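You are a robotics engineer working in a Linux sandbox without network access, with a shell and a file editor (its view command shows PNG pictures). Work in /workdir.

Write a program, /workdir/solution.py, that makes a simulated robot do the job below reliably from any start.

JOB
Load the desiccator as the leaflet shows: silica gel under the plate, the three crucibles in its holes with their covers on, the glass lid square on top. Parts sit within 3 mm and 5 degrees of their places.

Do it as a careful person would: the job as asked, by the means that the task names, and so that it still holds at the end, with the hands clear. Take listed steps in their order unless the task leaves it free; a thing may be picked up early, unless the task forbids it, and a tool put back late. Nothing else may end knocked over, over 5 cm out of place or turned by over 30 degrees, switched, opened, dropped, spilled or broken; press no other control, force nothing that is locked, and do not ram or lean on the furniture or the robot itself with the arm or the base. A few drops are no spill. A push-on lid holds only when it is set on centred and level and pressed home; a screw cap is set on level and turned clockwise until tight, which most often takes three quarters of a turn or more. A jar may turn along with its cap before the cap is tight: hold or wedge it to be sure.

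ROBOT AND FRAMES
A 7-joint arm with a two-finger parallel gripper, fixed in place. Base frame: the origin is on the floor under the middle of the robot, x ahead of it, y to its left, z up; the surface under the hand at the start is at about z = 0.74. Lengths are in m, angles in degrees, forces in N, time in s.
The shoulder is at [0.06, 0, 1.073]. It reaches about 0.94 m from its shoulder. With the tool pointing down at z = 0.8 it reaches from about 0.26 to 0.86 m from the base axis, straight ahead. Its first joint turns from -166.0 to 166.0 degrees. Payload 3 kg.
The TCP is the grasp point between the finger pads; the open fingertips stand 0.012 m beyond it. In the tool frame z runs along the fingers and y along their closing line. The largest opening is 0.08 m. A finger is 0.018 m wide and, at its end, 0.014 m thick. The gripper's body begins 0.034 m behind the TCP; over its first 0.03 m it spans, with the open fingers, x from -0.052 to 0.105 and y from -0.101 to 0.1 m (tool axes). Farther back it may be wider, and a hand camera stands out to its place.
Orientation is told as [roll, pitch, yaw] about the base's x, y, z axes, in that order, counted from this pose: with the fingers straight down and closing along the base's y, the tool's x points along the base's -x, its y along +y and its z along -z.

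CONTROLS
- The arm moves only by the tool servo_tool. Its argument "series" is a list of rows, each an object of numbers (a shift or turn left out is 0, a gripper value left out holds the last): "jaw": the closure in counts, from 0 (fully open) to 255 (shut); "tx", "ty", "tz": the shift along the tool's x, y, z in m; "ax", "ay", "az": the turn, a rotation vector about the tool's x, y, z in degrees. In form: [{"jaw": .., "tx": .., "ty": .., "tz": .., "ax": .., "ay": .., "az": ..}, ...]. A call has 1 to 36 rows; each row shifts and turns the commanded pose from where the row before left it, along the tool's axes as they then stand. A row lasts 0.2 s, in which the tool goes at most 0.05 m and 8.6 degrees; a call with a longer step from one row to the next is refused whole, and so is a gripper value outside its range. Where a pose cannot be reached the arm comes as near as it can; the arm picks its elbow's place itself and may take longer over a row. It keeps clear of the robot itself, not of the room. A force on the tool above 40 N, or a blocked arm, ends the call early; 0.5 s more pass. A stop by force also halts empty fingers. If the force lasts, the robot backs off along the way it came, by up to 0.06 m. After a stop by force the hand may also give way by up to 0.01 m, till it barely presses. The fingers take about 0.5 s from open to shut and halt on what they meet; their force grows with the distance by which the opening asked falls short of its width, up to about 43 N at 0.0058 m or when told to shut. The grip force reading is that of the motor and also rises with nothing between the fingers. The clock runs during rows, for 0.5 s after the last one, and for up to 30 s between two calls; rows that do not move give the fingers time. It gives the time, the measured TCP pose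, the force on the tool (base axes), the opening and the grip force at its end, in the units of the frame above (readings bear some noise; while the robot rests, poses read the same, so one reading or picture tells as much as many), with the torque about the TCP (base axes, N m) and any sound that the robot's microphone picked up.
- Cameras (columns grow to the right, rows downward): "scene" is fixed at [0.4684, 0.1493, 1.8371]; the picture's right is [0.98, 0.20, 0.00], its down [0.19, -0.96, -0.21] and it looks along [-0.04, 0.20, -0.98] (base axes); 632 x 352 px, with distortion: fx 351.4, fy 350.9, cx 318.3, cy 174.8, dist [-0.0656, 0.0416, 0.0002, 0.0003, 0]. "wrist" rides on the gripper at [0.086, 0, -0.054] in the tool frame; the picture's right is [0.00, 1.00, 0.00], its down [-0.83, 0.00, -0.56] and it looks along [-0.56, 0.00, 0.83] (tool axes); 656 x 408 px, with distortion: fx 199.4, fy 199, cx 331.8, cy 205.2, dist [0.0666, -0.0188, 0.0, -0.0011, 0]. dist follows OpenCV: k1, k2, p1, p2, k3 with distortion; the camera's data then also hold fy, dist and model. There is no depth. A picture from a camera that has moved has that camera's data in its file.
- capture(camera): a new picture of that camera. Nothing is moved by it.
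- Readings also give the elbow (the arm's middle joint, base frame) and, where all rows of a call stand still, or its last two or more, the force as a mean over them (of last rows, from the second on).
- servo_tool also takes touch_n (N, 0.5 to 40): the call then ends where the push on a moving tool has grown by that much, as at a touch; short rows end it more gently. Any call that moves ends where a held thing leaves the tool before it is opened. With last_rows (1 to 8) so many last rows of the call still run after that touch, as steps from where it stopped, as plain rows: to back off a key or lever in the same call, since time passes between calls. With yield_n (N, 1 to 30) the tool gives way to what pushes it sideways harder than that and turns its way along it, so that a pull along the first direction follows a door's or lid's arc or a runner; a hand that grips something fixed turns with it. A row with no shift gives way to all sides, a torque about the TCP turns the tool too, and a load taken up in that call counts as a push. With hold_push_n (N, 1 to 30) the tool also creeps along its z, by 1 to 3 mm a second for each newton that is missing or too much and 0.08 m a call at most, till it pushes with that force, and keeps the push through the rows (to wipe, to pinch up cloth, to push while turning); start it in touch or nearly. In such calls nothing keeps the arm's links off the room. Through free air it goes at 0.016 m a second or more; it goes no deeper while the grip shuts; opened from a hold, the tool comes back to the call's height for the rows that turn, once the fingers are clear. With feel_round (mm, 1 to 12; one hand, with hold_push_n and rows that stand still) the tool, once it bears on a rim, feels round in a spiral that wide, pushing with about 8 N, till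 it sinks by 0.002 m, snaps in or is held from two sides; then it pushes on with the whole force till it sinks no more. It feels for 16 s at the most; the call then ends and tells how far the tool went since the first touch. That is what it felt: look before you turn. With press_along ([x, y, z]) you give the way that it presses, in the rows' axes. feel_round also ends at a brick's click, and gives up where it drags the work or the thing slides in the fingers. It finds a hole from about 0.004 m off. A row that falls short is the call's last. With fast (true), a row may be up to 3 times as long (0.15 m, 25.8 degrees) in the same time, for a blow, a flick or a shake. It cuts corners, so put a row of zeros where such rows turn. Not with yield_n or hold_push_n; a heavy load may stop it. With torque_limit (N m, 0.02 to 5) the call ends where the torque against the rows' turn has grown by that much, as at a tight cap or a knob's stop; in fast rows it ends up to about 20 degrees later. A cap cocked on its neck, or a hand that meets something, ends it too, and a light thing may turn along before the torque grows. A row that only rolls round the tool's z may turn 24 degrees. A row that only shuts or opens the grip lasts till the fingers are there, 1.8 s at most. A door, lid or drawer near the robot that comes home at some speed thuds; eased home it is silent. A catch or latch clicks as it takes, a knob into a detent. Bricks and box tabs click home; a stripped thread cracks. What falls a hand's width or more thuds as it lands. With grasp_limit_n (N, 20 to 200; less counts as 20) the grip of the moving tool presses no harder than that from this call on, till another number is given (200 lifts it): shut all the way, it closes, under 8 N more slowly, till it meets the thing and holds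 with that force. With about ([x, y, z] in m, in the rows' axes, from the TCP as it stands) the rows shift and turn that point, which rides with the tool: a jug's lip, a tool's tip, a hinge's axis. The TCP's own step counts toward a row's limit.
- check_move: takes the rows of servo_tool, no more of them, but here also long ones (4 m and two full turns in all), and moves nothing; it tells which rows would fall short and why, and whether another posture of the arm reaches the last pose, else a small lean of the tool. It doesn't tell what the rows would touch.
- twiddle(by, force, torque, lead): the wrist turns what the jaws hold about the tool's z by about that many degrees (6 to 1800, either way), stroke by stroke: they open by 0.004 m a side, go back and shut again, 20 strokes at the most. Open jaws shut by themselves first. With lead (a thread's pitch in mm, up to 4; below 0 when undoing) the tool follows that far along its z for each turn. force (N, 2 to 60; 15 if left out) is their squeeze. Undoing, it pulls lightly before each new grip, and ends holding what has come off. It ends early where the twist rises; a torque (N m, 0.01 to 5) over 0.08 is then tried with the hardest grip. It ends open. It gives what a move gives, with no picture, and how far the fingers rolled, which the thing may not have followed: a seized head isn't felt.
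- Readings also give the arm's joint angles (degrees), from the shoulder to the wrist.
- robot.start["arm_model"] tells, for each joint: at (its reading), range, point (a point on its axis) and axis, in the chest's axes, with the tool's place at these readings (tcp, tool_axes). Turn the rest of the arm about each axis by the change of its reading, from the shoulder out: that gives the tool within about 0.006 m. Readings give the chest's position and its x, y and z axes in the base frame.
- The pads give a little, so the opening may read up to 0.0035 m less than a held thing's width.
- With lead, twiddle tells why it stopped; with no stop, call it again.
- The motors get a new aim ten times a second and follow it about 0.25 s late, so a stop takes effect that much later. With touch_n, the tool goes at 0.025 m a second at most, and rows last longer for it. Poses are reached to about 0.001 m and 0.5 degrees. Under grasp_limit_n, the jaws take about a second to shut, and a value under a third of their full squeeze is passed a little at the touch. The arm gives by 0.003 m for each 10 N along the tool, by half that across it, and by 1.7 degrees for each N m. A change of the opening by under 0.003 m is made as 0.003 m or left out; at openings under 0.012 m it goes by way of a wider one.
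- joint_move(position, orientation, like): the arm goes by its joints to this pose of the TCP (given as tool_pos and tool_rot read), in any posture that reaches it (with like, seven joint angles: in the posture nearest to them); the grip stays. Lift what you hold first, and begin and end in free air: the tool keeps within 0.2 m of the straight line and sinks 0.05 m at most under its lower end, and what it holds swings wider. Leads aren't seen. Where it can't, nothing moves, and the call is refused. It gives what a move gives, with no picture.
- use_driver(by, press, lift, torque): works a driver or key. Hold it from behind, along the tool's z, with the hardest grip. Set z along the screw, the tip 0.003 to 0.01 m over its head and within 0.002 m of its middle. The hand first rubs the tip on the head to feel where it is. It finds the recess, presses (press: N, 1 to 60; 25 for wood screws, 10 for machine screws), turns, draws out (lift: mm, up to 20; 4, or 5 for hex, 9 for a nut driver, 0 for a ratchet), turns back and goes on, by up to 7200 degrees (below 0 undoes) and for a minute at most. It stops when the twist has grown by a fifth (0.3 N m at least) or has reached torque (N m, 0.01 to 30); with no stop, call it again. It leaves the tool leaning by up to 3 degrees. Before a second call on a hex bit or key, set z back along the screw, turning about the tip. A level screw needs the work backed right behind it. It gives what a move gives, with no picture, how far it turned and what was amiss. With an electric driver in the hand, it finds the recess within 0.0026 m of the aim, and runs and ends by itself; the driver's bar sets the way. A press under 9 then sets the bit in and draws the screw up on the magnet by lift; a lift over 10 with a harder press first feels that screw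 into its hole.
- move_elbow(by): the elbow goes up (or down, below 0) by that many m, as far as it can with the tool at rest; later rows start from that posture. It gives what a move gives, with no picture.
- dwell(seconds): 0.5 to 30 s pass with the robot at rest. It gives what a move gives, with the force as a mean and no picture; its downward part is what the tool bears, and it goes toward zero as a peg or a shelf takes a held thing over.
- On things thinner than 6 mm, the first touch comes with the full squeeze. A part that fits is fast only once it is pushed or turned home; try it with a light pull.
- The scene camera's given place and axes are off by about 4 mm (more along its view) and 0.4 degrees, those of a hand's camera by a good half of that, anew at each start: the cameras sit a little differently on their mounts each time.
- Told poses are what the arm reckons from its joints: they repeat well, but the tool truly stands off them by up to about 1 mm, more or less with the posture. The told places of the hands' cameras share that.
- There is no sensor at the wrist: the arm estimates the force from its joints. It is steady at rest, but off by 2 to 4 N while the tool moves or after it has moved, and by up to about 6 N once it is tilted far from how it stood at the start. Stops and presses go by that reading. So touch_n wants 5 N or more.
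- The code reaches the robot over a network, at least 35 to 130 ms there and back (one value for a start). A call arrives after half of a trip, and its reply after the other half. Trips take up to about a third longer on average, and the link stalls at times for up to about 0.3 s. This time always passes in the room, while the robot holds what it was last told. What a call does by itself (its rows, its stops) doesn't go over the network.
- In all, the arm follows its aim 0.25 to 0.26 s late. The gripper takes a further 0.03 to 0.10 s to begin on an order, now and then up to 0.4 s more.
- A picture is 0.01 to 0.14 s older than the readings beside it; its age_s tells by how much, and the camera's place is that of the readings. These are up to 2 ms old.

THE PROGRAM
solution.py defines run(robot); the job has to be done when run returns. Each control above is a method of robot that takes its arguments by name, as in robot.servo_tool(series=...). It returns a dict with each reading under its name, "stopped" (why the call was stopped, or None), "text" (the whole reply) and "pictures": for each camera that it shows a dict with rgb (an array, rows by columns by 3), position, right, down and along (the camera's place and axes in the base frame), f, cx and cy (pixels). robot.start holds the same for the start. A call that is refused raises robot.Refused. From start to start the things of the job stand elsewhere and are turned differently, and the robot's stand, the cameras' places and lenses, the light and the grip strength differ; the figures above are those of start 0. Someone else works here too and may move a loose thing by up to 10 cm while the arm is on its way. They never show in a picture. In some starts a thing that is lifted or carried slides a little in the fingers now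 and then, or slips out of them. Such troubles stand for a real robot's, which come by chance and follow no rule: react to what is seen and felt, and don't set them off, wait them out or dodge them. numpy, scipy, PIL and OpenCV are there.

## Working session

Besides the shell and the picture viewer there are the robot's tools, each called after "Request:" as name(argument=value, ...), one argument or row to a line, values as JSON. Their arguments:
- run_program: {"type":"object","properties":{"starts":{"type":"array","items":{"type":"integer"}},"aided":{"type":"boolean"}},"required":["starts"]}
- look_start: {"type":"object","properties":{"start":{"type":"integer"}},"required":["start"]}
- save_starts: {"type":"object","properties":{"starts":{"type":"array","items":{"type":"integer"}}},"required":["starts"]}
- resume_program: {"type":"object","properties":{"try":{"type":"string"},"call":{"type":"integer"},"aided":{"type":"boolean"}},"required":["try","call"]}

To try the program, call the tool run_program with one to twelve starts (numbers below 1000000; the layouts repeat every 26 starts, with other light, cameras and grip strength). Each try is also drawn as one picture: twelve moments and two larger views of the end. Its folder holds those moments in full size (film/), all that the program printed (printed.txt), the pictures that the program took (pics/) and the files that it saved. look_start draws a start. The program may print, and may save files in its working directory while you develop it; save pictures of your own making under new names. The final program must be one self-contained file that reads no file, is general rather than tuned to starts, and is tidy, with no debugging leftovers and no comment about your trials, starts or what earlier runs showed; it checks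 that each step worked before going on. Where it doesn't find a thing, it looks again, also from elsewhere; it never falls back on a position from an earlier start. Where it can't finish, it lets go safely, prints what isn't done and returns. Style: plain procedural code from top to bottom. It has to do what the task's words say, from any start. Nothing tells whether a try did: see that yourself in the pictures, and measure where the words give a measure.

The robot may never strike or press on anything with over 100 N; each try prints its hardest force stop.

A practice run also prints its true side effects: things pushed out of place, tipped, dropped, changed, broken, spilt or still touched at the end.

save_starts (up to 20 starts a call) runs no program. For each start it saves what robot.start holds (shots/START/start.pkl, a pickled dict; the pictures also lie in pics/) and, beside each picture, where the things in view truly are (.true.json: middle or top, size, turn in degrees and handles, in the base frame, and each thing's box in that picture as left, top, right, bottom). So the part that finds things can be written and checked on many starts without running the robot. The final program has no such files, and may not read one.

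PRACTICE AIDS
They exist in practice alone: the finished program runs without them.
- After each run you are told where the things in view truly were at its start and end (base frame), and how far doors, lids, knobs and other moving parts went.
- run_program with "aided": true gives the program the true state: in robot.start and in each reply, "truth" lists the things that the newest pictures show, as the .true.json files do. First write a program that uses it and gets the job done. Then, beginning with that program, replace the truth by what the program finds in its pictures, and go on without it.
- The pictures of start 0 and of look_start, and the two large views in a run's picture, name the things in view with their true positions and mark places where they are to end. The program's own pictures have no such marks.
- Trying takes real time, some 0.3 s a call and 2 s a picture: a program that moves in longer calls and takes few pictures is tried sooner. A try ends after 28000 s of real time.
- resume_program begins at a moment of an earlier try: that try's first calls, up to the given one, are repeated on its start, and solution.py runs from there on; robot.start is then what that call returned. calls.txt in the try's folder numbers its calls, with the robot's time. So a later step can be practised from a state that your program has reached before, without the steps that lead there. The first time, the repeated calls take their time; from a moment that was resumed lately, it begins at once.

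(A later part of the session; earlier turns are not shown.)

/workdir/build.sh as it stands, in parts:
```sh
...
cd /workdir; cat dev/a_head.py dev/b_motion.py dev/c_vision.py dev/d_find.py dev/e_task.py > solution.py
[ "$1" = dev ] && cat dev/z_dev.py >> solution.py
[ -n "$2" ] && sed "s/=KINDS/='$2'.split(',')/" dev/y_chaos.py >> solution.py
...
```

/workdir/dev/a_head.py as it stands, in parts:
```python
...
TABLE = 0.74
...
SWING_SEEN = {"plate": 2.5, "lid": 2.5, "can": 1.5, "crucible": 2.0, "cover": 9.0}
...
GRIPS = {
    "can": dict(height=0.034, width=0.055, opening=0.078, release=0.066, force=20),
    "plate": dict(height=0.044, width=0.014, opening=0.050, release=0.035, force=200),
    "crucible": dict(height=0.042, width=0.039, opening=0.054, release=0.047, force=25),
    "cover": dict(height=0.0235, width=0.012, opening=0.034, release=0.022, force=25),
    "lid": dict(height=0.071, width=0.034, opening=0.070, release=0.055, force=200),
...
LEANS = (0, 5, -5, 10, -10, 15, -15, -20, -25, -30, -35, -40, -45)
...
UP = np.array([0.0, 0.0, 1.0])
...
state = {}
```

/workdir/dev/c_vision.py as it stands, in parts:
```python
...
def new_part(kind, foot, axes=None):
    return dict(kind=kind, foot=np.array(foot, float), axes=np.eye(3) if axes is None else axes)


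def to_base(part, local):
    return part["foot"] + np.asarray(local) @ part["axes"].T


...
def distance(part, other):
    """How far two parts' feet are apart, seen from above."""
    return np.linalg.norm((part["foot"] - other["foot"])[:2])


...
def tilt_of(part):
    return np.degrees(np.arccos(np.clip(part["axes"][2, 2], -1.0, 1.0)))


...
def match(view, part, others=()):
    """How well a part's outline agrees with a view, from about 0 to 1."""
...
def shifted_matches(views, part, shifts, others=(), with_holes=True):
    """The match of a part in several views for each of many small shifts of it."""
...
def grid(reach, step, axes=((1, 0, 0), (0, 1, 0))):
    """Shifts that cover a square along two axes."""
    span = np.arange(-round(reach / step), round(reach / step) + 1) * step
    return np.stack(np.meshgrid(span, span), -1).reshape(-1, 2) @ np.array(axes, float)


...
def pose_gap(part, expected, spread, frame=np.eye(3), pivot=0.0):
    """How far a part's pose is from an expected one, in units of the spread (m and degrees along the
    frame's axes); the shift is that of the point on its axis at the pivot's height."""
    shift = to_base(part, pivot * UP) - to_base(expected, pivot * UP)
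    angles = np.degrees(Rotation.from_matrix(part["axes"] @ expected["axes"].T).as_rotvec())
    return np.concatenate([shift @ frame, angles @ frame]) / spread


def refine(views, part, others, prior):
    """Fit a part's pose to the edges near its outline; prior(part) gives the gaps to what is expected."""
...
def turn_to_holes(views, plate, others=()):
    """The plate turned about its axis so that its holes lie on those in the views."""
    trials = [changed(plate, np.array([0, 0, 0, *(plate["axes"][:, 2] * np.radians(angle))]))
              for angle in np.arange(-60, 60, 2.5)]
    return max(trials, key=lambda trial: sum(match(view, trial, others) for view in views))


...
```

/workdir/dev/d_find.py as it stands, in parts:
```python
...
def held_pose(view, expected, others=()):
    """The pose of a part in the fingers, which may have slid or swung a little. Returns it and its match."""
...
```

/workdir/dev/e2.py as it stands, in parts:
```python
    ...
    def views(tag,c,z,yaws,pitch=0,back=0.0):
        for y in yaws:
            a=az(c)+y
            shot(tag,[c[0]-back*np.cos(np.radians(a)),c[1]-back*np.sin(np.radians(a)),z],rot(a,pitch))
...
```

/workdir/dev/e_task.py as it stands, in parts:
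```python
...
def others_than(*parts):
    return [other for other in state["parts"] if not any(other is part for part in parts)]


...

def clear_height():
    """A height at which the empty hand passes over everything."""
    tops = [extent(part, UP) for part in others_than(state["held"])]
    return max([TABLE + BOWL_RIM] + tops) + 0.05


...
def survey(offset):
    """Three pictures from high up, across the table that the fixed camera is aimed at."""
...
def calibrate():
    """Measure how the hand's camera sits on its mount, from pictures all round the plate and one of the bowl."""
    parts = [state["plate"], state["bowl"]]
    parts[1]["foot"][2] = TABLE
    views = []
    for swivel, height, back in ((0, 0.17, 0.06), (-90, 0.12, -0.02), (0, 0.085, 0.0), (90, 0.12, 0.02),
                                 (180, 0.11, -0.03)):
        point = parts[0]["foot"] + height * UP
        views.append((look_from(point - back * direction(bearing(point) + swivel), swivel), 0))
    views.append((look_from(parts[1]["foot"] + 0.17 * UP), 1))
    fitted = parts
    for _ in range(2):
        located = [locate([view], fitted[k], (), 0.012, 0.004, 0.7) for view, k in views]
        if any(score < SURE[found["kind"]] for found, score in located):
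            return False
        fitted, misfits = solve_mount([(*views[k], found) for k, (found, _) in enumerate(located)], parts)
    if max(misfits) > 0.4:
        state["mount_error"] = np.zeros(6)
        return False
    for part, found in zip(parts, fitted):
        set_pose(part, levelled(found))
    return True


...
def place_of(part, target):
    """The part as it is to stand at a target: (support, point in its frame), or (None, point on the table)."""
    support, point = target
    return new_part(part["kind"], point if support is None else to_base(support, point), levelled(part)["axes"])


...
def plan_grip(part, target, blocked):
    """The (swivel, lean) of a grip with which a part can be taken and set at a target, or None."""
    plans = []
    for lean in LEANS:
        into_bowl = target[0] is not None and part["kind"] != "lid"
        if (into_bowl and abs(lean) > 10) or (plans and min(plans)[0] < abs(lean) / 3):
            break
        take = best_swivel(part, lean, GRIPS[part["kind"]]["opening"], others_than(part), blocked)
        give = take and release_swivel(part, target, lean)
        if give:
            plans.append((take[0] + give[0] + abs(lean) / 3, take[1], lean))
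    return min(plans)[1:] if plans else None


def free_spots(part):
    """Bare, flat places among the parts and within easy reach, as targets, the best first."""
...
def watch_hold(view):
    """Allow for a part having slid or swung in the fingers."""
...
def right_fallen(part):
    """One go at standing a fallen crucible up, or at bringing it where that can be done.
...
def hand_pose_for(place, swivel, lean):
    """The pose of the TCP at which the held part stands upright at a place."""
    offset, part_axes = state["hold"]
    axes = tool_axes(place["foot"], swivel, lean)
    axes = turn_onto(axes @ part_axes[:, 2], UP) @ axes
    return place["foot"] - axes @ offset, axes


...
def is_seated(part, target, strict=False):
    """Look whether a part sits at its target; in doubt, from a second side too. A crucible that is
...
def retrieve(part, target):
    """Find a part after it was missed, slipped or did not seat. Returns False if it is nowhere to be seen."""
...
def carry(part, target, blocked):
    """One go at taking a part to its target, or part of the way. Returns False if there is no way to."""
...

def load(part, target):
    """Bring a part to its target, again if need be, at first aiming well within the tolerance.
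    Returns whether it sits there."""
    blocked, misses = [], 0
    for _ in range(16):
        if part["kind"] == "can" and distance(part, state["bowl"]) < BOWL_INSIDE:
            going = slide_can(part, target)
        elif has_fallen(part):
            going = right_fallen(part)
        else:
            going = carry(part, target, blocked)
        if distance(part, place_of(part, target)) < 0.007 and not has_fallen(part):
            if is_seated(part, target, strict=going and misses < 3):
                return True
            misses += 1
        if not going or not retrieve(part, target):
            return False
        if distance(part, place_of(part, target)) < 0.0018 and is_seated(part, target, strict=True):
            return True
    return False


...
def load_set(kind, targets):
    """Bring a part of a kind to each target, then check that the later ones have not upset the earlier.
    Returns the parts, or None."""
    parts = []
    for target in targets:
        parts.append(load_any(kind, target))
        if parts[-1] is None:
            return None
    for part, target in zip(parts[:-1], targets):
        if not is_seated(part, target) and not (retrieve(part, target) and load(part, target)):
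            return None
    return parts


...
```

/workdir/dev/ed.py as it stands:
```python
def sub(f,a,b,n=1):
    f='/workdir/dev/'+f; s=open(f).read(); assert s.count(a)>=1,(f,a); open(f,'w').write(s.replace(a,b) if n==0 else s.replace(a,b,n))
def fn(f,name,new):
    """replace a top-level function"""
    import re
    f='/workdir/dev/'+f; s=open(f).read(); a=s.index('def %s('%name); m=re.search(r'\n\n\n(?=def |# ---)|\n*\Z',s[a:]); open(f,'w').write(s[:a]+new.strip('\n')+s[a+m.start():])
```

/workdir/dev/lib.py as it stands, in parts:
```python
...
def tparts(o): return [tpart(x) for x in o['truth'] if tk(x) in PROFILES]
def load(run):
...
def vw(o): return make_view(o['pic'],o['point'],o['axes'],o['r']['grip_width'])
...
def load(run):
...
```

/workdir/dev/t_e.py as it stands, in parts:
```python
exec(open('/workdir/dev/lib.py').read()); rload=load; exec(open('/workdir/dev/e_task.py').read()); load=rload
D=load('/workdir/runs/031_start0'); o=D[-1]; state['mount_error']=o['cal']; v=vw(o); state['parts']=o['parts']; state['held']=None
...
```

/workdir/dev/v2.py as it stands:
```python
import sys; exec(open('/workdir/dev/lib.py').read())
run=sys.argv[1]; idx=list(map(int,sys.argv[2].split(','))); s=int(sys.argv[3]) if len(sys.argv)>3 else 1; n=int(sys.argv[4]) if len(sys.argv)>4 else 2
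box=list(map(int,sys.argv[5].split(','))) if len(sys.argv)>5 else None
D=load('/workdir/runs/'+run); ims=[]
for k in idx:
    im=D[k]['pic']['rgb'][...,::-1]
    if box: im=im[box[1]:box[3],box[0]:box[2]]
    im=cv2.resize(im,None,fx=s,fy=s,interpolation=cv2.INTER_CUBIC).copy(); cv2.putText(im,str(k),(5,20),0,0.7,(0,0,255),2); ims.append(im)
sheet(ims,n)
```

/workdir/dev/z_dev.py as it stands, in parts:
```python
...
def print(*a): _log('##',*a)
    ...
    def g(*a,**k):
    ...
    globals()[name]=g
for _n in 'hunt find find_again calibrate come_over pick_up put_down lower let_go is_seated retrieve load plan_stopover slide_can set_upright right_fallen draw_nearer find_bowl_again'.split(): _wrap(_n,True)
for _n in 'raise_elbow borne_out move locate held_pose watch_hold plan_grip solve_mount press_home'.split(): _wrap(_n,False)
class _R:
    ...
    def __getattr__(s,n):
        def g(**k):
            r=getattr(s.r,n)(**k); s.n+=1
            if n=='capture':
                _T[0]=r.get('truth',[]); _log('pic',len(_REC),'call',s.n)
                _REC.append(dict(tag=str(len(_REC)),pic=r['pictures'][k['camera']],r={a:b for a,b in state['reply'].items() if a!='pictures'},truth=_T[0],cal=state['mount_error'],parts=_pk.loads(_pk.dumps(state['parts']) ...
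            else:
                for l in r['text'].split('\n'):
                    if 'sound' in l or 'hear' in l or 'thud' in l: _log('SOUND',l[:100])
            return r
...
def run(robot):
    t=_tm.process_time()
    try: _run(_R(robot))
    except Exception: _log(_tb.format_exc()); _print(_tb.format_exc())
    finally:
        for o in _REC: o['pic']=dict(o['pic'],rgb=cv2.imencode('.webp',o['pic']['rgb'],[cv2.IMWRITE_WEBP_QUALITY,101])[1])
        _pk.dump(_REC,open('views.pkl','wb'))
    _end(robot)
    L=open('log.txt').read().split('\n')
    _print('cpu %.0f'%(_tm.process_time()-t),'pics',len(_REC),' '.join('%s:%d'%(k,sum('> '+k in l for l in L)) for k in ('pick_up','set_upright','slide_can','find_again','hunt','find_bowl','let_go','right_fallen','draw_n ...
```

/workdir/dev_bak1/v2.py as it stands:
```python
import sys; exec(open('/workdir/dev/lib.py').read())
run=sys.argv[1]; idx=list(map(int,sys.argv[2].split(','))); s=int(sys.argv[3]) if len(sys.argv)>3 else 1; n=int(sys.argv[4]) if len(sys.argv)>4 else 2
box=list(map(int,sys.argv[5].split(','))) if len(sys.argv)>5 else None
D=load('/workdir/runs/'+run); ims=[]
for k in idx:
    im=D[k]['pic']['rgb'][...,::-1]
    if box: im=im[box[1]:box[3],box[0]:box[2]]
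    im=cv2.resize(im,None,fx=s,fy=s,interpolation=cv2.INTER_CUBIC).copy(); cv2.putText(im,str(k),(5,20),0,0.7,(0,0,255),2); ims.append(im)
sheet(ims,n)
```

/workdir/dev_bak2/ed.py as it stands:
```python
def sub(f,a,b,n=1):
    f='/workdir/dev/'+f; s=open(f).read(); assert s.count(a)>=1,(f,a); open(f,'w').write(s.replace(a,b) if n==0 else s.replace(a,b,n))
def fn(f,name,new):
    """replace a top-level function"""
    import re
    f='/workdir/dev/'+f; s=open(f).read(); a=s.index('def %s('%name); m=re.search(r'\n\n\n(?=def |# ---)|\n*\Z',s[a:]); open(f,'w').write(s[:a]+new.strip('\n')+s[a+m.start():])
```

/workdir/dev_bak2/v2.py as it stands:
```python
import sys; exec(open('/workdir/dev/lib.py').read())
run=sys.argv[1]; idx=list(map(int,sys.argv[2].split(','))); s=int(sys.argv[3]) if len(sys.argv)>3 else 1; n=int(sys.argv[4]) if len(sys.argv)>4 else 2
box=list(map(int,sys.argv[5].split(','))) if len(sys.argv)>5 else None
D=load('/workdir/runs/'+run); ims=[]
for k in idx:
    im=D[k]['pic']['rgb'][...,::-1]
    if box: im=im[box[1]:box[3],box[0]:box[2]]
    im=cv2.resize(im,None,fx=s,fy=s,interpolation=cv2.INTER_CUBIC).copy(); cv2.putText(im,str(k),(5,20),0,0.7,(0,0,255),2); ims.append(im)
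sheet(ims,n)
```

```bash
cd /workdir; cat lg.sh dev/tl.sh dev/last.sh; tail -n 90 runs/035_start23/log.txt | cut -c1-190
```

```text
#!/bin/bash
# lg.sh run pattern n
f=/workdir/runs/$1/log.txt; awk -v p="$2" '$0~p{on=1} on' $f | sed -E 's/^ *(> [a-z_]+) .*\) ?(.*)$/\1 \2/; s/^ +//; s/, /,/g' | head -${3:-60} | cut -c1-130
#!/bin/bash
# tl.sh run pattern skip n : one-line digest
grep -E "$2" /workdir/runs/$1/log.txt | tail -${3:-40} | head -${4:-40} | sed -E 's/^ +//; s/, /,/g; s/crucible/c/g; s/ call.*//; s/ t=.*//; s/right_fallen/rf/; s/locate //; s/stopped in row [0-9]+: the//; s/force on the tool changed by as much/touch/' | cut -c1-${5:-110}
#!/bin/bash
cd /workdir; r=${2:-$(ls runs | tail -1)}; echo $r; grep -v "^ *locate" runs/$r/log.txt | sed -E 's/^ *(> [a-z_]+) .*\) ?(.*)$/\1 \2/; s/^ +//; s/, /,/g; s/crucible/c/g; s/stopped in row [0-9]+: the//' | grep -E "CHAOS|right_f|draw_n|move.*(force|left|block|short)|< hunt|< find |SOUND|seated,|Error|< load" | cut -c1-130 | head -${1:-30}
< is_seated True t=257
> load <cover [606.3, 85.1, 742.4] 0 err[1, 0, 2] t0> (<crucible [557.9, 354.8, 773.6] 0 err[2, 1, 0] t1> [0.0, 0.0, 0.034])
 plan_grip (0 0)
 > come_over <cover [606.3, 85.1, 742.4] 0 err[1, 0, 2] t0> 0 0
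  pic 52 call 167
  locate (<cover [605.7, 85.0, 740.6] 0 err[1, 0, 1] t0> 0.8816)
  locate (<cover [605.9, 85.1, 740.2] 0 err[1, 0, 0] t0> 0.8807)
 < come_over <cover [605.7, 85.0, 740.6] 0 err[1, 0, 1] t0> t=261
 > pick_up <cover [605.7, 85.0, 740.6] 0 err[1, 0, 1] t0> 0 0 ()
  pic 53 call 169
  locate (<cover [605.0, 84.8, 740.6] 0 err[0, 0, 1] t0> 0.9271)
 < pick_up True t=267
 > put_down <cover [605.6, 85.1, 771.2] 0 err[1, 0, 31] t0> (<crucible [557.9, 354.8, 773.6] 0 err[2, 1, 0] t1> [0.0, 0.0, 0.034]) 0
  pic 54 call 174
  held_pose (<cover [557.4, 355.4, 854.8] 1 err[0, 0, 1] t1> 0.761)
  watch_hold <cover [558.0, 355.0, 855.2] 0 err[1, 0, 1] t1> [-0.0002, 0.0001, 0.0235] 0.0119 21.0
  locate (<bowl [528.9, 325.4, 740.2] 0 err[1, 1, 0] t0> 0.9204)
  locate (<crucible [557.9, 355.1, 773.8] 0 err[2, 1, 0] t1> 0.8203)
  > lower <cover [558.0, 355.0, 855.2] 0 err[1, 0, 1] t1> (<crucible [557.9, 355.1, 773.8] 0 err[2, 1, 0] t1> [0.0, 0.0, 0.034]) 0 0
   pic 55 call 176
   locate (<bowl [528.6, 325.2, 740.1] 0 err[1, 1, 0] t0> 0.9304)
   held_pose (<cover [559.0, 354.3, 830.6] 10 err[-1, 0, 3] t1> 0.7818)
   watch_hold <cover [559.0, 354.3, 830.6] 10 err[-1, 0, 3] t1> [-0.001, -0.0004, 0.0205] 0.0119 21.0
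   move [0.5601, 0.3564, 0.8251] at [0.5598, 0.3567, 0.8332] stopped in row 9: the force on the tool changed by as much a [0.9, 0.5, -0.4] 0.0119
  < lower False t=276
  pic 56 call 180
  held_pose (<cover [557.7, 356.2, 851.8] 4 err[1, 1, 1] t8> 0.7093)
  watch_hold <cover [557.6, 354.8, 851.8] 0 err[0, 0, 1] t8> [-0.0015, -0.0004, 0.0236] 0.0119 21.3
  locate (<bowl [528.6, 325.2, 740.2] 0 err[1, 1, 0] t0> 0.8202)
  locate (<crucible [559.1, 355.8, 773.8] 0 err[3, 2, 0] t5> 0.8403)
  > lower <cover [557.6, 354.8, 851.8] 0 err[0, 0, 1] t8> (<crucible [559.1, 355.8, 773.8] 0 err[3, 2, 0] t5> [0.0, 0.0, 0.034]) -22.5 0
   pic 57 call 182
   locate (<bowl [528.9, 325.3, 740.2] 0 err[1, 1, 0] t0> 0.8715)
   held_pose (<cover [562.7, 356.5, 826.7] 3 err[2, 1, 0] t8> 0.7552)
   watch_hold <cover [559.8, 356.0, 827.6] 0 err[0, 0, 1] t8> [-0.0015, -0.0004, 0.0236] 0.0119 20.3
   move [0.5617, 0.3563, 0.8283] at [0.5625, 0.3564, 0.8325] stopped in row 9: the force on the tool changed by as much a [0.9, -1.5, 1.0] 0.0119
   press_home [0.5617, 0.3563, 0.8313] [0.5616, 0.3558, 0.8319] [1.3, -1.4, 3.5]
  < lower True t=284
 < put_down True t=286
 > is_seated <cover [559.2, 355.3, 807.8] 0 err[-1, -1, -19] t8> (<crucible [559.1, 355.8, 773.8] 0 err[3, 2, 0] t5> [0.0, 0.0, 0.034])
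  pic 58 call 187
  locate (<bowl [528.6, 325.3, 740.2] 0 err[1, 1, 0] t0> 0.8303)
  locate (<cover [558.7, 355.7, 807.7] 0 err[0, 1, 0] t7> 0.6628)
  locate (<cover [558.7, 355.9, 807.6] 7 err[1, 1, -1] t7> 0.8779)
  pic 59 call 189
  locate (<bowl [529.2, 325.2, 740.0] 0 err[1, 1, 0] t0> 0.9422)
  locate (<cover [559.4, 356.0, 807.2] 0 err[0, 1, -1] t7> 0.6346)
  locate (<cover [558.8, 356.0, 807.3] 7 err[1, 1, -1] t7> 0.8385)
 < is_seated False t=291
 > retrieve <cover [558.8, 356.0, 807.3] 7 err[1, 1, -1] t7> (<crucible [559.8, 355.9, 773.8] 0 err[4, 2, 0] t7> [0.0, 0.0, 0.034])
  pic 60 call 191
  locate (<bowl [529.0, 324.9, 740.0] 0 err[1, 1, 0] t0> 0.9217)
  locate (<cover [563.3, 357.5, 805.1] 0 err[4, 3, -3] t7> 0.5751)
  locate (<cover [561.8, 357.7, 804.6] 7 err[4, 3, -3] t7> 0.7641)
 < retrieve True t=295
 plan_grip None
 > plan_stopover <cover [561.8, 357.7, 804.6] 7 err[4, 3, -3] t7> (<crucible [559.5, 355.6, 773.8] 0 err[4, 2, 0] t7> [0.0, 0.0, 0.034]) ()
  plan_grip None
  plan_grip None
  plan_grip None
  plan_grip None
  plan_grip None
  plan_grip None
  plan_grip None
  plan_grip None
  plan_grip None
  plan_grip None
  plan_grip None
  plan_grip None
  plan_grip None
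  plan_grip None
  plan_grip None
  plan_grip None
  plan_grip None
  plan_grip None
  plan_grip None
  plan_grip None
 < plan_stopover (None None) t=295
 > is_seated <cover [561.8, 357.7, 804.6] 7 err[4, 3, -3] t7> (<crucible [559.5, 355.6, 773.8] 0 err[4, 2, 0] t7> [0.0, 0.0, 0.034])
  pic 61 call 193
  locate (<bowl [528.9, 325.1, 740.4] 0 err[1, 1, 0] t0> 0.932)
  locate (<cover [561.3, 356.4, 807.8] 0 err[2, 1, 0] t7> 0.5987)
  locate (<cover [559.1, 355.8, 807.9] 8 err[1, 1, 0] t7> 0.8645)
  pic 62 call 195
  locate (<bowl [529.3, 325.2, 740.0] 0 err[1, 1, 0] t0> 0.9445)
  locate (<cover [560.0, 355.6, 809.0] 0 err[1, 1, 1] t7> 0.5857)
  locate (<cover [559.0, 355.7, 807.8] 7 err[1, 1, 0] t7> 0.8364)
 < is_seated False t=306
< load False t=306
## Not done: a cover is not on its crucible; the steps after that are left.
```

```bash
cd /workdir; grep -n "" runs/035_start11/log.txt | awk '/load <plate/{f=1} f{print; n++} n>42{exit}' | cut -c1-190; grep "##" runs/035_start11/log.txt
```

```text
114:> load <plate [611.1, 196.2, 744.2] 0 err[0, -1, 0] t0> (<bowl [707.5, -82.3, 740.0] 0 err[0, -1, 0] t0> [0.0, 0.0, 0.046])
115: plan_grip (0 0)
116: > come_over <plate [611.1, 196.2, 744.2] 0 err[0, -1, 0] t0> 0 0
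117:  pic 24 call 65
118:  locate (<plate [611.2, 196.3, 744.3] 0 err[0, -1, 0] t0> 0.9643)
119:  locate (<plate [611.2, 196.3, 744.2] 0 err[0, -1, 0] t0> 0.9647)
120:  locate (<plate [611.1, 196.3, 744.3] 0 err[0, -1, 0] t0> 0.9643)
121: < come_over <plate [611.2, 196.3, 744.2] 0 err[0, -1, 0] t0> t=106
122: > pick_up <plate [611.2, 196.3, 744.2] 0 err[0, -1, 0] t0> 0 0 ()
123:  pic 25 call 67
124:  locate (<plate [611.6, 196.2, 744.1] 0 err[1, -1, 0] t0> 0.9383)
125: < pick_up True t=112
126: > put_down <plate [611.1, 196.4, 773.8] 0 err[0, -1, 30] t0> (<bowl [707.5, -82.3, 740.0] 0 err[0, -1, 0] t0> [0.0, 0.0, 0.046]) 0
127:  pic 26 call 72
128:  held_pose (<plate [708.8, -82.8, 856.2] 1 err[1, -1, 0] t0> 0.7961)
129:  watch_hold <plate [708.4, -82.4, 855.4] 0 err[0, 0, -1] t0> [-0.0001, 0.0001, 0.0439] 0.0138 26.8
130:  locate (<bowl [707.4, -82.1, 740.0] 0 err[-1, -1, 0] t0> 0.7946)
131:  > lower <plate [708.4, -82.4, 855.4] 0 err[0, 0, -1] t0> (<bowl [707.4, -82.1, 740.0] 0 err[-1, -1, 0] t0> [0.0, 0.0, 0.046]) 0 0
132:   pic 27 call 74
133:   locate (<bowl [707.8, -82.0, 740.2] 0 err[0, -1, 0] t0> 0.8879)
134:   held_pose (<plate [708.3, -82.3, 833.4] 0 err[0, 0, 0] t0> 0.702)
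135:   watch_hold <plate [707.9, -81.9, 832.5] 0 err[0, 0, -1] t0> [-0.0001, 0.0001, 0.0439] 0.0138 27.0
136:   move [0.7073, -0.0821, 0.8269] at [0.7083, -0.0816, 0.8293] stopped in row 18: the force on the tool changed by as much  [0.5, -1.7, -1.8] 0.0138
137:  < lower True t=123
138: < put_down True t=124
139: > is_seated <plate [708.5, -81.5, 785.4] 0 err[0, 0, -48] t0> (<bowl [707.4, -82.1, 740.0] 0 err[-1, -1, 0] t0> [0.0, 0.0, 0.046])
140:  pic 28 call 78
141:  locate (<bowl [707.6, -82.0, 740.1] 0 err[0, -1, 0] t0> 0.9482)
142:  locate (<plate [708.8, -82.2, 785.9] 0 err[1, 0, 0] t0> 0.9296)
143:  locate (<plate [708.8, -82.2, 785.9] 0 err[1, 0, 0] t0> 0.9294)
144:  locate (<plate [708.8, -82.2, 785.8] 0 err[1, 0, 0] t0> 0.93)
145:  locate (<plate [708.8, -82.2, 786.0] 0 err[1, 0, 0] t0> 0.9284)
146:  ## plate seated, 1.2 mm off
147: < is_seated True t=126
148:< load True t=126
149:> load <crucible [744.9, -420.2, 744.2] 0 err[0, 0, 0] t0> (<plate [708.8, -82.2, 786.0] 0 err[1, 0, 0] t0> [0.039, 0.0, -0.012])
150: plan_grip (172.5 -5)
151: > come_over <crucible [744.9, -420.2, 744.2] 0 err[0, 0, 0] t0> 172.5 -5
152:  pic 29 call 81
153:  locate (<crucible [745.1, -420.2, 744.1] 0 err[0, 0, 0] t0> 0.9223)
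154:  locate (<crucible [744.6, -419.5, 743.7] 1 err[0, 0, 0] t0> 0.9245)
155: < come_over <crucible [745.1, -420.2, 744.1] 0 err[0, 0, 0] t0> t=132
156: > pick_up <crucible [745.1, -420.2, 744.1] 0 err[0, 0, 0] t0> 172.5 -5 ()
  ## can seated, 0.9 mm off
  ## plate seated, 1.2 mm off
  ## crucible seated, 0.8 mm off
  ## crucible seated, 0.3 mm off
  ## crucible seated, 1.4 mm off
 ## crucible seated, 0.4 mm off
 ## crucible seated, 1.3 mm off
  ## cover seated, 0.4 mm off
  ## cover seated, 0.7 mm off
  ## cover seated, 0.7 mm off
 ## cover seated, 0.6 mm off
 ## cover seated, 0.7 mm off
  ## lid seated, 1.2 mm off
## The desiccator is loaded.
```

```bash
cd /workdir; cat dev/lib.py; cat dev/t_held.py; ls runs | tr '\n' ' ' | cut -c1-1500; nproc
```

```text
import pickle,glob,sys,time,os
for f in ('a_head','b_motion','c_vision','d_find'):
    if os.path.exists(f'/workdir/dev/{f}.py'): exec(open(f'/workdir/dev/{f}.py').read())
state['shoulder']=np.array([0.06,0,1.073]); state['mount_error']=np.zeros(6)
def tk(x): return x['name'].split()[-1]
def tpart(x):
    return dict(new_part(tk(x),np.array(x['centre'])-UP*x['size'][2]/2,turn(UP*np.radians(x['yaw']+90))),tilt=x['tilt'])
def tparts(o): return [tpart(x) for x in o['truth'] if tk(x) in PROFILES]
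def load(run):
    D=pickle.load(open(run+'/views.pkl','rb')); D=[o for o in D if 'r' in o and o['pic']['rgb'].shape[1]==656]
    M=[]
    for o in D:
        take_reading(o['r']); p=o['pic']; A=np.array([p['right'],p['down'],p['along']]).T
        M.append((A.T@(state['point']-p['position']),A.T@state['axes'])); o['A']=A
    m0=np.median([m[0] for m in M],0); m1=np.median([m[1] for m in M],0)
    for o in D: o['point']=o['pic']['position']+o['A']@m0; o['axes']=Rotation.from_matrix(o['A']@m1).as_matrix()
    return D
def vw(o): return make_view(o['pic'],o['point'],o['axes'],o['r']['grip_width'])
def draw(o,v,parts,others=(),s=3,box=None):
    im=cv2.resize(o['pic']['rgb'][...,::-1],None,fx=s,fy=s,interpolation=cv2.INTER_CUBIC).copy()
    fr=cv2.resize(v['free'],None,fx=s,fy=s,interpolation=0); im[cv2.morphologyEx(fr,cv2.MORPH_GRADIENT,np.ones((2,2)))>0]=(255,0,0)
    for p in parts:
        _,px,n,sg=outline(v,p,others)
        for q,g in zip(px,sg): cv2.circle(im,tuple(np.round((q+0.5)*s-0.5).astype(int).tolist()),1,{-1:(0,0,255),0:(0,200,255),1:(0,255,0)}[int(g)],-1)
    if box:
        c=project(v,to_base(parts[0],UP*SOLIDS[parts[0]['kind']][-1][2]/2))*s; h=box//2
        im=np.pad(im,((h,h),(h,h),(0,0))); c=np.clip(c,0,[656*s-1,408*s-1]).astype(int); im=im[c[1]:c[1]+box,c[0]:c[0]+box].copy()
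    return im
def sheet(ims,n,f='view/a.png'):
    ims=list(ims)
    while len(ims)%n: ims.append(ims[0]*0)
    cv2.imwrite(f,np.vstack([np.hstack(ims[k:k+n]) for k in range(0,len(ims),n)]))
_load0=load
def load(run):
    D=pickle.load(open(run+'/views.pkl','rb'))
    if 'cal' not in D[-1]: return _load0(run)
    M=[]
    for o in D:
        p=o['pic']; p['rgb']=cv2.imdecode(p['rgb'],1); take_reading(o['r']); A=np.array([p['right'],p['down'],p['along']]).T
        M.append((A.T@(state['point']-p['position']),A.T@state['axes'])); o['A']=A
    m0=np.median([m[0] for m in M],0); m1=np.median([m[1] for m in M],0)
    for o in D: o['point']=o['pic']['position']+o['A']@m0; o['axes']=Rotation.from_matrix(o['A']@m1).as_matrix()
    return D
def parts_of(k): return [p for p in state["parts"] if p["kind"]==k]
exec(open('/workdir/dev/lib.py').read())
import collections
cals=pickle.load(open('dev/cals.pkl','rb')); E=collections.defaultdict(list); t0=time.time()
rng=np.random.default_rng(0)
for run in cals:
    D=load(run); state['mount_error']=cals[run]
    for o in D:
        w=o['tag'].split()
        if len(w)<2 or w[1] not in('lifted','over','near') or w[0][-1] in '2': continue
        k=w[0].rstrip('012').replace('stage','can'); T=tparts(o); c=[p for p in T if p['kind']==k]
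        if not c: continue
        t=min(c,key=lambda p:np.linalg.norm(p['foot']-o['point']))
        if t['tilt']>2 or np.linalg.norm(t['foot']-o['point'])>GRIPS[k]['height']+0.01: continue
        v=vw(o); g=new_part(k,t['foot']+o['axes']@(rng.uniform(-.004,.004,3)*[1,0,1]),t['axes'])
        f,m=held_pose(v,g)
        h=SOLIDS[k][-1][2]/2
        e=(to_base(f,UP*h)-to_base(t,UP*h))*1000; A=tool_axes(o['point'],swivel_of(o['point'],o['axes']))
        ta=np.degrees(f['axes'][:,2]@A)
        E[k,w[1]].append([*(e@A)[:2],e[2],ta[0],ta[1],m])
np.set_printoptions(precision=2,suppress=True,linewidth=200)
for k,e in sorted(E.items()): e=np.array(e); print(k,len(e),'mean',e.mean(0),'sd',e.std(0)[:5],'minmatch %.2f'%e[:,5].min())
print(time.time()-t0)
003_start0 004_start0 005_start0 006_start0 007_start0 008_start10 008_start11 008_start14 008_start15 008_start19 008_start21 008_start23 008_start3 008_start7 008_start8 009_start7 010_start19 010_start23 011_start19 011_start23 012_start19 013_start14 013_start18 014_start14 014_start18 015_start15 015_start18 015_start19 015_start23 016_start0 016_start23 017_start23 018_start0 018_start7 019_start0 019_start7 020_start0 020_start19 020_start23 021_start19 021_start23 021_start3 022_start1 022_start12 022_start13 022_start2 022_start4 022_start5 022_start6 022_start9 023_start16 023_start17 023_start20 023_start22 023_start23 023_start24 023_start25 023_start8 024_start0 024_start1 024_start2 024_start3 024_start4 024_start5 025_start0 025_start1 025_start3 026_start23 027_start23 028_start23 029_start3 030_start0 030_start10 030_start2 030_start4 030_start5 030_start7 031_start0 031_start10 031_start2 031_start4 031_start5 031_start7 032_start0 032_start10 032_start2 032_start4 032_start5 032_start7 033_start1 033_start12 033_start3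 033_start6 033_start8 033_start9 034_start11 034_start14 034_start18 034_start21 035_start0 035_start10 035_start11 035_start14 035_start15 035_start18 035_start19 035_start2 035_start21 035_start23 035_start3 035_start7 
2
```

```bash
cd /workdir; python3 dev/v2.py 035_start23 54,55,58,59 1.2 2
```

```text
Traceback (most recent call last):
  File "/workdir/dev/v2.py", line 2, in <module>
    run=sys.argv[1]; idx=list(map(int,sys.argv[2].split(','))); s=int(sys.argv[3]) if len(sys.argv)>3 else 1; n=int(sys.argv[4]) if len(sys.argv)>4 else 2
                                                                  ~~~^^^^^^^^^^^^^
ValueError: invalid literal for int() with base 10: '1.2'
```

```bash
cd /workdir; cat > dev/t_hc.py <<'EOF'
exec(open('/workdir/dev/lib.py').read())
rows=[]
for run in sorted(glob.glob('runs/02[2-3]*')+glob.glob('runs/03[2-5]*')):
    if not os.path.exists(run+'/views.pkl'): continue
    L=open(run+'/log.txt').read().split('\n')
    pics=[int(L[i-k].split()[1]) for i,l in enumerate(L) if l.strip().startswith('held_pose') for k in (1,2) if L[i-k].strip().startswith('pic ')]
    D=load(run)
    for n in pics:
        o=D[n]; state['mount_error']=o['cal']
        T=[p for p in tparts(o) if p['kind']!='bowl']
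        if not T: continue
        t=min(T,key=lambda p:np.linalg.norm(to_base(p,UP*GRIPS[p['kind']]['height'])-o['point'])); k=t['kind']
        if np.linalg.norm(to_base(t,UP*GRIPS[k]['height'])-o['point'])>0.012 or t['tilt']>30: continue
        v=vw(o); g=new_part(k,o['point']-UP*GRIPS[k]['height'])
        if k=='plate':
            pl=[p for p in o['parts'] if p['kind']=='plate'][0]; g=turn_to_holes([v],g)
        f,m=held_pose(v,g)
        spread=np.array([0.002,0.001,0.003,0.3,0.3,10.0]); piv=GRIPS[k]['height']
        sh=grid(0.004,0.001,(v['axes'][:,0],v['axes'][:,2])); sc=shifted_matches([v],g,sh)-(np.linalg.norm(sh,axis=1)/0.01)**2*0.06
        u=refine([v],new_part(k,g['foot']+sh[np.argmax(sc)],g['axes']),(),lambda tr:pose_gap(tr,g,spread,v['axes'],piv))
        rows.append((k,run[5:],n,t['tilt'],tilt_of(f),m,match(v,u),match(v,g),(t['foot'][2]-TABLE)*1000))
pickle.dump(rows,open('/tmp/hc.pkl','wb'))
for k in GRIPS:
    R=[r for r in rows if r[0]==k]; print(k,len(R))
    for r in R:
        if r[4]>SWING_SEEN[k]*(0.7 if k=='cover' else 1) or r[3]>SWING_SEEN[k]: print('  ',r[1],r[2],'true %d seen %.1f  m %.2f upright %.2f nominal %.2f z %d'%r[3:])
EOF
time python3 dev/t_hc.py | cut -c1-100 | head -150
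```

```text
can 102
   023_start23 21 true 1 seen 5.4  m 0.88 upright 0.79 nominal 0.58 z 113
   023_start23 22 true 5 seen 1.0  m 0.84 upright 0.86 nominal 0.49 z 64
   033_start6 31 true 19 seen 17.3  m 0.93 upright 0.48 nominal 0.49 z 110
   033_start6 32 true 2 seen 0.9  m 0.93 upright 0.93 nominal -0.15 z 62
   034_start11 27 true 7 seen 7.9  m 0.89 upright 0.65 nominal 0.23 z 114
   035_start23 21 true 0 seen 5.4  m 0.91 upright 0.83 nominal 0.67 z 117
   035_start23 22 true 5 seen 0.8  m 0.89 upright 0.88 nominal 0.31 z 64
plate 168
   032_start7 29 true 0 seen 2.6  m 0.57 upright 0.50 nominal 0.39 z 92
   033_start1 36 true 4 seen 3.9  m 0.80 upright 0.56 nominal 0.29 z 114
   033_start1 62 true 4 seen 4.1  m 0.81 upright 0.45 nominal 0.21 z 113
   033_start3 54 true 2 seen 2.5  m 0.85 upright 0.81 nominal 0.35 z 115
   033_start9 49 true 6 seen 6.5  m 0.91 upright 0.57 nominal 0.18 z 114
   034_start11 82 true 3 seen 2.7  m 0.84 upright 0.73 nominal 0.27 z 113
   034_start18 35 true 3 seen 3.6  m 0.64 upright 0.50 nominal 0.32 z 114
crucible 207
   022_start13 58 true 5 seen 3.8  m 0.46 upright 0.37 nominal 0.26 z 113
   022_start13 63 true 5 seen 3.4  m 0.38 upright 0.41 nominal 0.18 z 112
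   022_start2 45 true 2 seen 2.3  m 0.69 upright 0.63 nominal 0.15 z 113
   022_start6 51 true 3 seen 3.2  m 0.56 upright 0.56 nominal 0.12 z 114
   023_start16 60 true 6 seen 4.6  m 0.74 upright 0.49 nominal 0.20 z 113
   023_start20 40 true 7 seen 6.6  m 0.60 upright 0.41 nominal 0.14 z 115
   023_start25 36 true 4 seen 3.7  m 0.64 upright 0.53 nominal 0.03 z 112
   023_start8 43 true 8 seen 5.8  m 0.60 upright 0.43 nominal 0.15 z 57
   032_start10 53 true 3 seen 0.9  m 0.73 upright 0.72 nominal 0.50 z 113
   035_start14 40 true 5 seen 4.3  m 0.77 upright 0.52 nominal 0.03 z 113
   035_start14 50 true 3 seen 3.1  m 0.67 upright 0.57 nominal 0.14 z 108
   035_start18 41 true 3 seen 2.7  m 0.62 upright 0.58 nominal 0.41 z 113
   035_start19 34 true 4 seen 4.1  m 0.90 upright 0.59 nominal 0.09 z 113
   035_start23 42 true 6 seen 3.4  m 0.47 upright 0.48 nominal 0.13 z 113
   035_start23 43 true 3 seen 2.7  m 0.73 upright 0.68 nominal 0.10 z 56
cover 212
   022_start12 56 true 0 seen 7.8  m 0.72 upright 0.78 nominal 0.38 z 114
   022_start5 55 true 0 seen 9.6  m 0.81 upright 0.73 nominal 0.45 z 87
   022_start6 57 true 0 seen 11.4  m 0.71 upright 0.62 nominal 0.57 z 87
   022_start6 68 true 0 seen 6.6  m 0.49 upright 0.55 nominal 0.56 z 114
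   022_start6 69 true 9 seen 10.2  m 0.74 upright 0.55 nominal 0.54 z 88
   022_start6 74 true 10 seen 10.7  m 0.85 upright 0.76 nominal 0.48 z 82
   023_start16 66 true 0 seen 12.2  m 0.67 upright 0.69 nominal 0.62 z 87
   023_start24 50 true 0 seen 10.2  m 0.83 upright 0.61 nominal 0.62 z 87
   023_start24 57 true 0 seen 8.9  m 0.83 upright 0.54 nominal 0.51 z 87
   023_start25 47 true 0 seen 9.7  m 0.76 upright 0.55 nominal 0.55 z 88
   023_start25 56 true 0 seen 9.5  m 0.83 upright 0.57 nominal 0.59 z 86
   023_start25 63 true 1 seen 8.8  m 0.72 upright 0.59 nominal 0.31 z 88
   032_start0 83 true 1 seen 10.2  m 0.80 upright 0.64 nominal 0.60 z 87
   032_start2 86 true 2 seen 10.1  m 0.82 upright 0.52 nominal 0.70 z 85
   032_start5 91 true 1 seen 8.0  m 0.72 upright 0.71 nominal 0.59 z 87
   035_start0 51 true 1 seen 9.8  m 0.82 upright 0.55 nominal 0.66 z 87
   035_start18 61 true 0 seen 8.4  m 0.51 upright 0.46 nominal 0.48 z 114
   035_start2 50 true 1 seen 11.1  m 0.76 upright 0.73 nominal 0.74 z 87
   035_start2 56 true 1 seen 12.7  m 0.67 upright 0.69 nominal 0.69 z 87
   035_start23 55 true 1 seen 9.8  m 0.79 upright 0.75 nominal 0.69 z 86
   035_start7 53 true 1 seen 8.4  m 0.68 upright 0.75 nominal 0.74 z 89
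lid 128
   034_start14 125 true 4 seen 4.5  m 0.61 upright 0.26 nominal 0.08 z 113
real	2m55.860s
user	2m52.827s
sys	0m0.725s
```

```bash
cd /workdir; cat res.sh dev/w_resume.py dev/y_chaos.py; grep -n "" runs/035_start23/calls.txt | sed -n 184,192p | cut -c1-150
```

```text
#!/bin/bash
cd /workdir; ./build.sh dev >/dev/null; sed "s/RUN/$1/" dev/w_resume.py >> solution.py; tail -1 runs/$1/calls.txt

# ---- practice only: go on from the end of an earlier try
def take_stock():
    D=_pk.load(open('/workdir/runs/RUN/views.pkl','rb')); state.update(mount_error=D[-1]['cal'],parts=D[-1]['parts'])
    for p in state['parts']: state[p['kind']]=p
    state['first_places']=np.array([p['foot'] for p in [o for o in D if len(o['parts'])==10][0]['parts']])
    state['robot'].start['pictures']['scene']=state['robot'].r.capture(camera='scene')['pictures']['scene']; survey(0.0)
    for p in loose_parts('can','crucible'):
        if p['foot'][2]>0.76 or p['kind']=='can': find_again(p)
_l0,_la0=load,load_any
def load(p,t): return distance(p,place_of(p,t))<0.004 and p['kind'] in('can','plate') or _l0(p,t)
def load_any(kind,t):
    for p in state['parts']:
        if p['kind']==kind and np.linalg.norm(p['foot']-place_of(p,t)['foot'])<0.004: return p
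    return _la0(kind,t) if kind!='cover' else None

# ---- practice only: drop each carried part of the listed kinds once, on its way
import os as _os
_KINDS=KINDS
_dropped=set(); _R0=_R; _rng=np.random.default_rng()
class _R(_R0):
    def servo_tool(s,**k):
        p=state.get('held'); rows=k['series']
        if p is not None and p['kind'] in _KINDS and id(p) not in _dropped and state['point'][2]>0.88 and sum(np.hypot(r.get('tx',0),r.get('ty',0)) for r in rows)>0.1:
            _dropped.add(id(p)); n=int(_rng.integers(0,len(rows)-1)); rows=rows[:n+2]; rows[n]['jaw']=jaw_counts(GRIPS[p['kind']]['release']+0.006)
            _log('CHAOS',p['kind'],n,len(k['series'])); r=dict(_R0.__getattr__(s,'servo_tool')(series=rows)); r['stopped']='chaos: the held thing left'; return r
        return _R0.__getattr__(s,'servo_tool')(**k)
184:184 284.5 s servo_tool
185:185 285.6 s servo_tool
186:186 287.2 s servo_tool
187:187 287.2 s capture
188:188 291.2 s servo_tool
189:189 291.3 s capture
190:190 294.6 s servo_tool
191:191 294.7 s capture
192:192 303.0 s servo_tool
```

```bash
cd /workdir; cat > /tmp/p3.py <<'EOF'
exec(open('/workdir/dev/ed.py').read())
sub('e_task.py','''            return False
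    watch_hold(view)
    point, axes = hand_pose_for(place, swivel, lean)
''','''            return False
    if part["kind"] != "cover":     # from here a cover's brim is not told from the crucible's under it
        watch_hold(view)
    point, axes = hand_pose_for(place, swivel, lean)
''')
sub('e_task.py','''    plans = []
    for lean in LEANS:
''','''    others = [other for other in others_than(part) if not rests_on(part, other)]
    plans = []
    for lean in LEANS:
''')
sub('e_task.py','''GRIPS[part["kind"]]["opening"], others_than(part), blocked)
        give''','''GRIPS[part["kind"]]["opening"], others, blocked)
        give''')
sub('e_task.py','''def clear_height():''','''def rests_on(part, other):
    """Whether a part is a cover that lies on the other, a crucible."""
    return (part["kind"], other["kind"]) == ("cover", "crucible") and distance(part, other) < 0.012


def clear_height():''')
sub('e_task.py','''def load(part, target):
''','''def take_off(cover, crucible, blocked):
    """Take a cover that sits askew back to the table, and see to the crucible, which may lean.
    Returns False if there is no way to."""
    spot = next((spot for spot in free_spots(cover)[:5] if plan_grip(cover, spot, blocked)), None)
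    if spot is None or not carry(cover, spot, blocked):
        return False
    return rests_on(cover, crucible) or keep_seated(crucible, strict=True)


def keep_seated(part, strict=False):
    """Look whether a part still sits where it was put, and put it right if not. Returns whether it sits there."""
    target = part["target"]
    return is_seated(part, target, strict) or (retrieve(part, target) and load(part, target))


def load(part, target):
''')
sub('e_task.py','''    blocked, misses = [], 0
''','''    part["target"] = target
    blocked, misses = [], 0
''')
sub('e_task.py','''            going = right_fallen(part)
''','''            going = right_fallen(part)
        elif rests_on(part, target[0]):
            going = take_off(part, target[0], blocked)
''')
sub('e_task.py','''    for part, target in zip(parts[:-1], targets):
        if not is_seated(part, target) and not (retrieve(part, target) and load(part, target)):
            return None
    return parts
''','''    return parts if all(keep_seated(part) for part in parts[:-1]) else None
''')
sub('z_dev.py',"right_fallen draw_nearer find_bowl_again'","right_fallen draw_nearer find_bowl_again take_off'")
sub('z_dev.py',"'right_fallen','draw_nearer')","'right_fallen','draw_nearer','take_off')")
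sub('z_dev.py',"parts=_pk.loads(_pk.dumps(state['parts']))","parts=[{a:_pk.loads(_pk.dumps(b)) for a,b in p.items() if a!='target'} for p in state['parts']]")
EOF
python3 /tmp/p3.py
cat > dev/w_resume.py <<'EOF'

# ---- practice only: go on from the end of an earlier try
def take_stock():
    D=_pk.load(open('/workdir/runs/RUN/views.pkl','rb')); state.update(mount_error=D[-1]['cal'],parts=D[-1]['parts'])
    for p in state['parts']: state[p['kind']]=p
    state['first_places']=np.array([p['foot'] for p in [o for o in D if len(o['parts'])==10][0]['parts']])
    state['robot'].start['pictures']['scene']=state['robot'].r.capture(camera='scene')['pictures']['scene']; survey(0.0)
_l0,_la0=load,load_any
def load(p,t): return distance(p,place_of(p,t))<0.004 and p['kind'] in('can','plate') or _l0(p,t)
def load_any(kind,t):
    for p in state['parts']:
        if p['kind']==kind and np.linalg.norm(p['foot']-place_of(p,t)['foot'])<0.007:
            p['target']=t
            return p if kind!='cover' or _l0(p,t) else None
    return _la0(kind,t)
EOF
./res.sh 035_start23
```

```text
197 317.7 s capture
```

Request:
resume_program(
  try="035_start23",
  call=195,
  aided=true,
)

```text
start 23: the program ran to its end; ended at 507 s after 146 calls; force stops 0; side effects: none; picture: runs/036_start23/film.png
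truly, at the start (base frame, m): desiccator bowl middle [0.528, 0.324, 0.783], turned -50.0 degrees; silica gel can middle [0.938, -0.006, 0.755], turned 117.0 degrees; porcelain plate middle [0.299, 0.409, 0.77], turned -20.0 degrees; crucible middle [0.725, 0.204, 0.764], turned -45.0 degrees; crucible cover middle [0.605, 0.085, 0.751], turned -164.0 degrees; crucible middle [0.776, 0.153, 0.764], turned -45.0 degrees; crucible cover middle [0.717, 0.093, 0.755], turned -45.0 degrees; crucible middle [0.827, 0.102, 0.764], turned -45.0 degrees; crucible cover middle [0.769, 0.041, 0.755], turned -45.0 degrees; desiccator lid middle [0.424, 0.558, 0.783], turned -40.0 degrees; desiccator tray middle [0.367, 0.491, 0.745], turned -40.0 degrees
truly, at the end (base frame, m): desiccator bowl middle [0.528, 0.325, 0.783], turned -50.0 degrees; porcelain plate middle [0.528, 0.326, 0.812], turned -44.0 degrees; crucible cover middle [0.555, 0.354, 0.819], turned -168.0 degrees; crucible cover middle [0.54, 0.29, 0.819], turned -38.0 degrees; crucible cover middle [0.491, 0.336, 0.819], turned -15.0 degrees; desiccator lid middle [0.529, 0.325, 0.865], turned -64.0 degrees; desiccator tray middle [0.367, 0.491, 0.745], turned -40.0 degrees
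cru 38.6/1 cru 40.3/0 cru 38.6/1 cov 39.6/0 cov 37.0/1 cov 38.6/1 lid 1.0/0 pla 1.0/0
cpu 16 pics 45 pick_up:5 set_upright:2 find_again:1 hunt:1 take_off:1 ['The desiccator is loaded.']
```

```bash
cd /workdir; for r in runs/035*; do echo "== $r"; grep -E "< (lower|is_seated|pick_up|put_down|come_over) (False|None)|> (let_go|set_upright|slide_can|find_again|plan_stopover)|SOUND|raise_elbow" $r/log.txt | sed -E 's/^ +//; s/, /,/g; s/crucible/c/g' | cut -c1-75; done
```

```text
== runs/035_start0
< is_seated False t=261
== runs/035_start10
< come_over None t=143
> find_again <c [864.0,113.6,743.2] 0 err[-28,61,-1] t0>
> plan_stopover <c [892.4,52.2,745.2] 0 err[0,-1,1] t0> (<plate [614.1,349.
> find_again <c [607.8,162.4,740.1] 0 err[-1,-1,-58] t1>
== runs/035_start11
== runs/035_start14
raise_elbow [58.3,21.3,19.4,127.5,-12.8,33.4,-171.0] t: 43.6
< is_seated False t=117
> slide_can <can [426.8,478.8,745.9] 0 err[-1,0,0] t0> (<bowl [429.4,478.7,
< is_seated False t=229
> set_upright <c [392.8,494.2,775.4] 4 err[-2,1,1] t4> -82.5 0 ()
== runs/035_start15
< pick_up False t=141
> let_go <c [688.6,309.7,774.6] 0 err[-2,0,31] t0> (None [0.6889,0.3096,0.7
> find_again <c [688.6,309.7,774.6] 0 err[-2,0,31] t0>
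< pick_up False t=191
> let_go <c [739.2,258.5,774.7] 0 err[-2,-1,31] t0> (None [0.7396,0.2583,0.
> find_again <c [739.2,258.5,774.7] 0 err[-2,-1,31] t0>
< is_seated False t=242
< is_seated False t=251
> set_upright <c [442.7,432.1,775.0] 4 err[-1,0,1] t3> -75 0 ()
== runs/035_start18
< is_seated False t=114
> slide_can <can [456.0,415.5,746.0] 0 err[-1,1,0] t0> (<bowl [449.5,417.8,
< come_over None t=264
> find_again <cover [500.6,189.7,741.7] 0 err[56,-27,2] t0>
== runs/035_start19
< pick_up False t=120
> let_go <plate [218.7,575.6,774.5] 0 err[0,-1,30] t0> (None [0.2181,0.5761
> find_again <plate [218.7,575.6,774.5] 0 err[0,-1,30] t0>
== runs/035_start2
== runs/035_start21
raise_elbow [38.1,26.1,25.3,120.9,-18.5,36.7,-167.3] t: 41.4
> plan_stopover <can [916.4,86.4,740.9] 0 err[-2,0,1] t0> (<bowl [580.1,487
> find_again <can [570.8,301.8,739.3] 0 err[0,1,-67] t0>
== runs/035_start23
> plan_stopover <can [938.4,-6.5,740.5] 0 err[0,-1,0] t0> (<bowl [528.7,325
> find_again <can [574.2,167.4,738.6] 0 err[4,1,-66] t5>
< lower False t=276
< is_seated False t=291
> plan_stopover <cover [561.8,357.7,804.6] 7 err[4,3,-3] t7> (<c [559.5,355
< is_seated False t=306
== runs/035_start3
== runs/035_start7
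< is_seated False t=109
> slide_can <can [624.1,457.8,745.6] 0 err[0,1,0] t0> (<bowl [619.9,458.5,7
```

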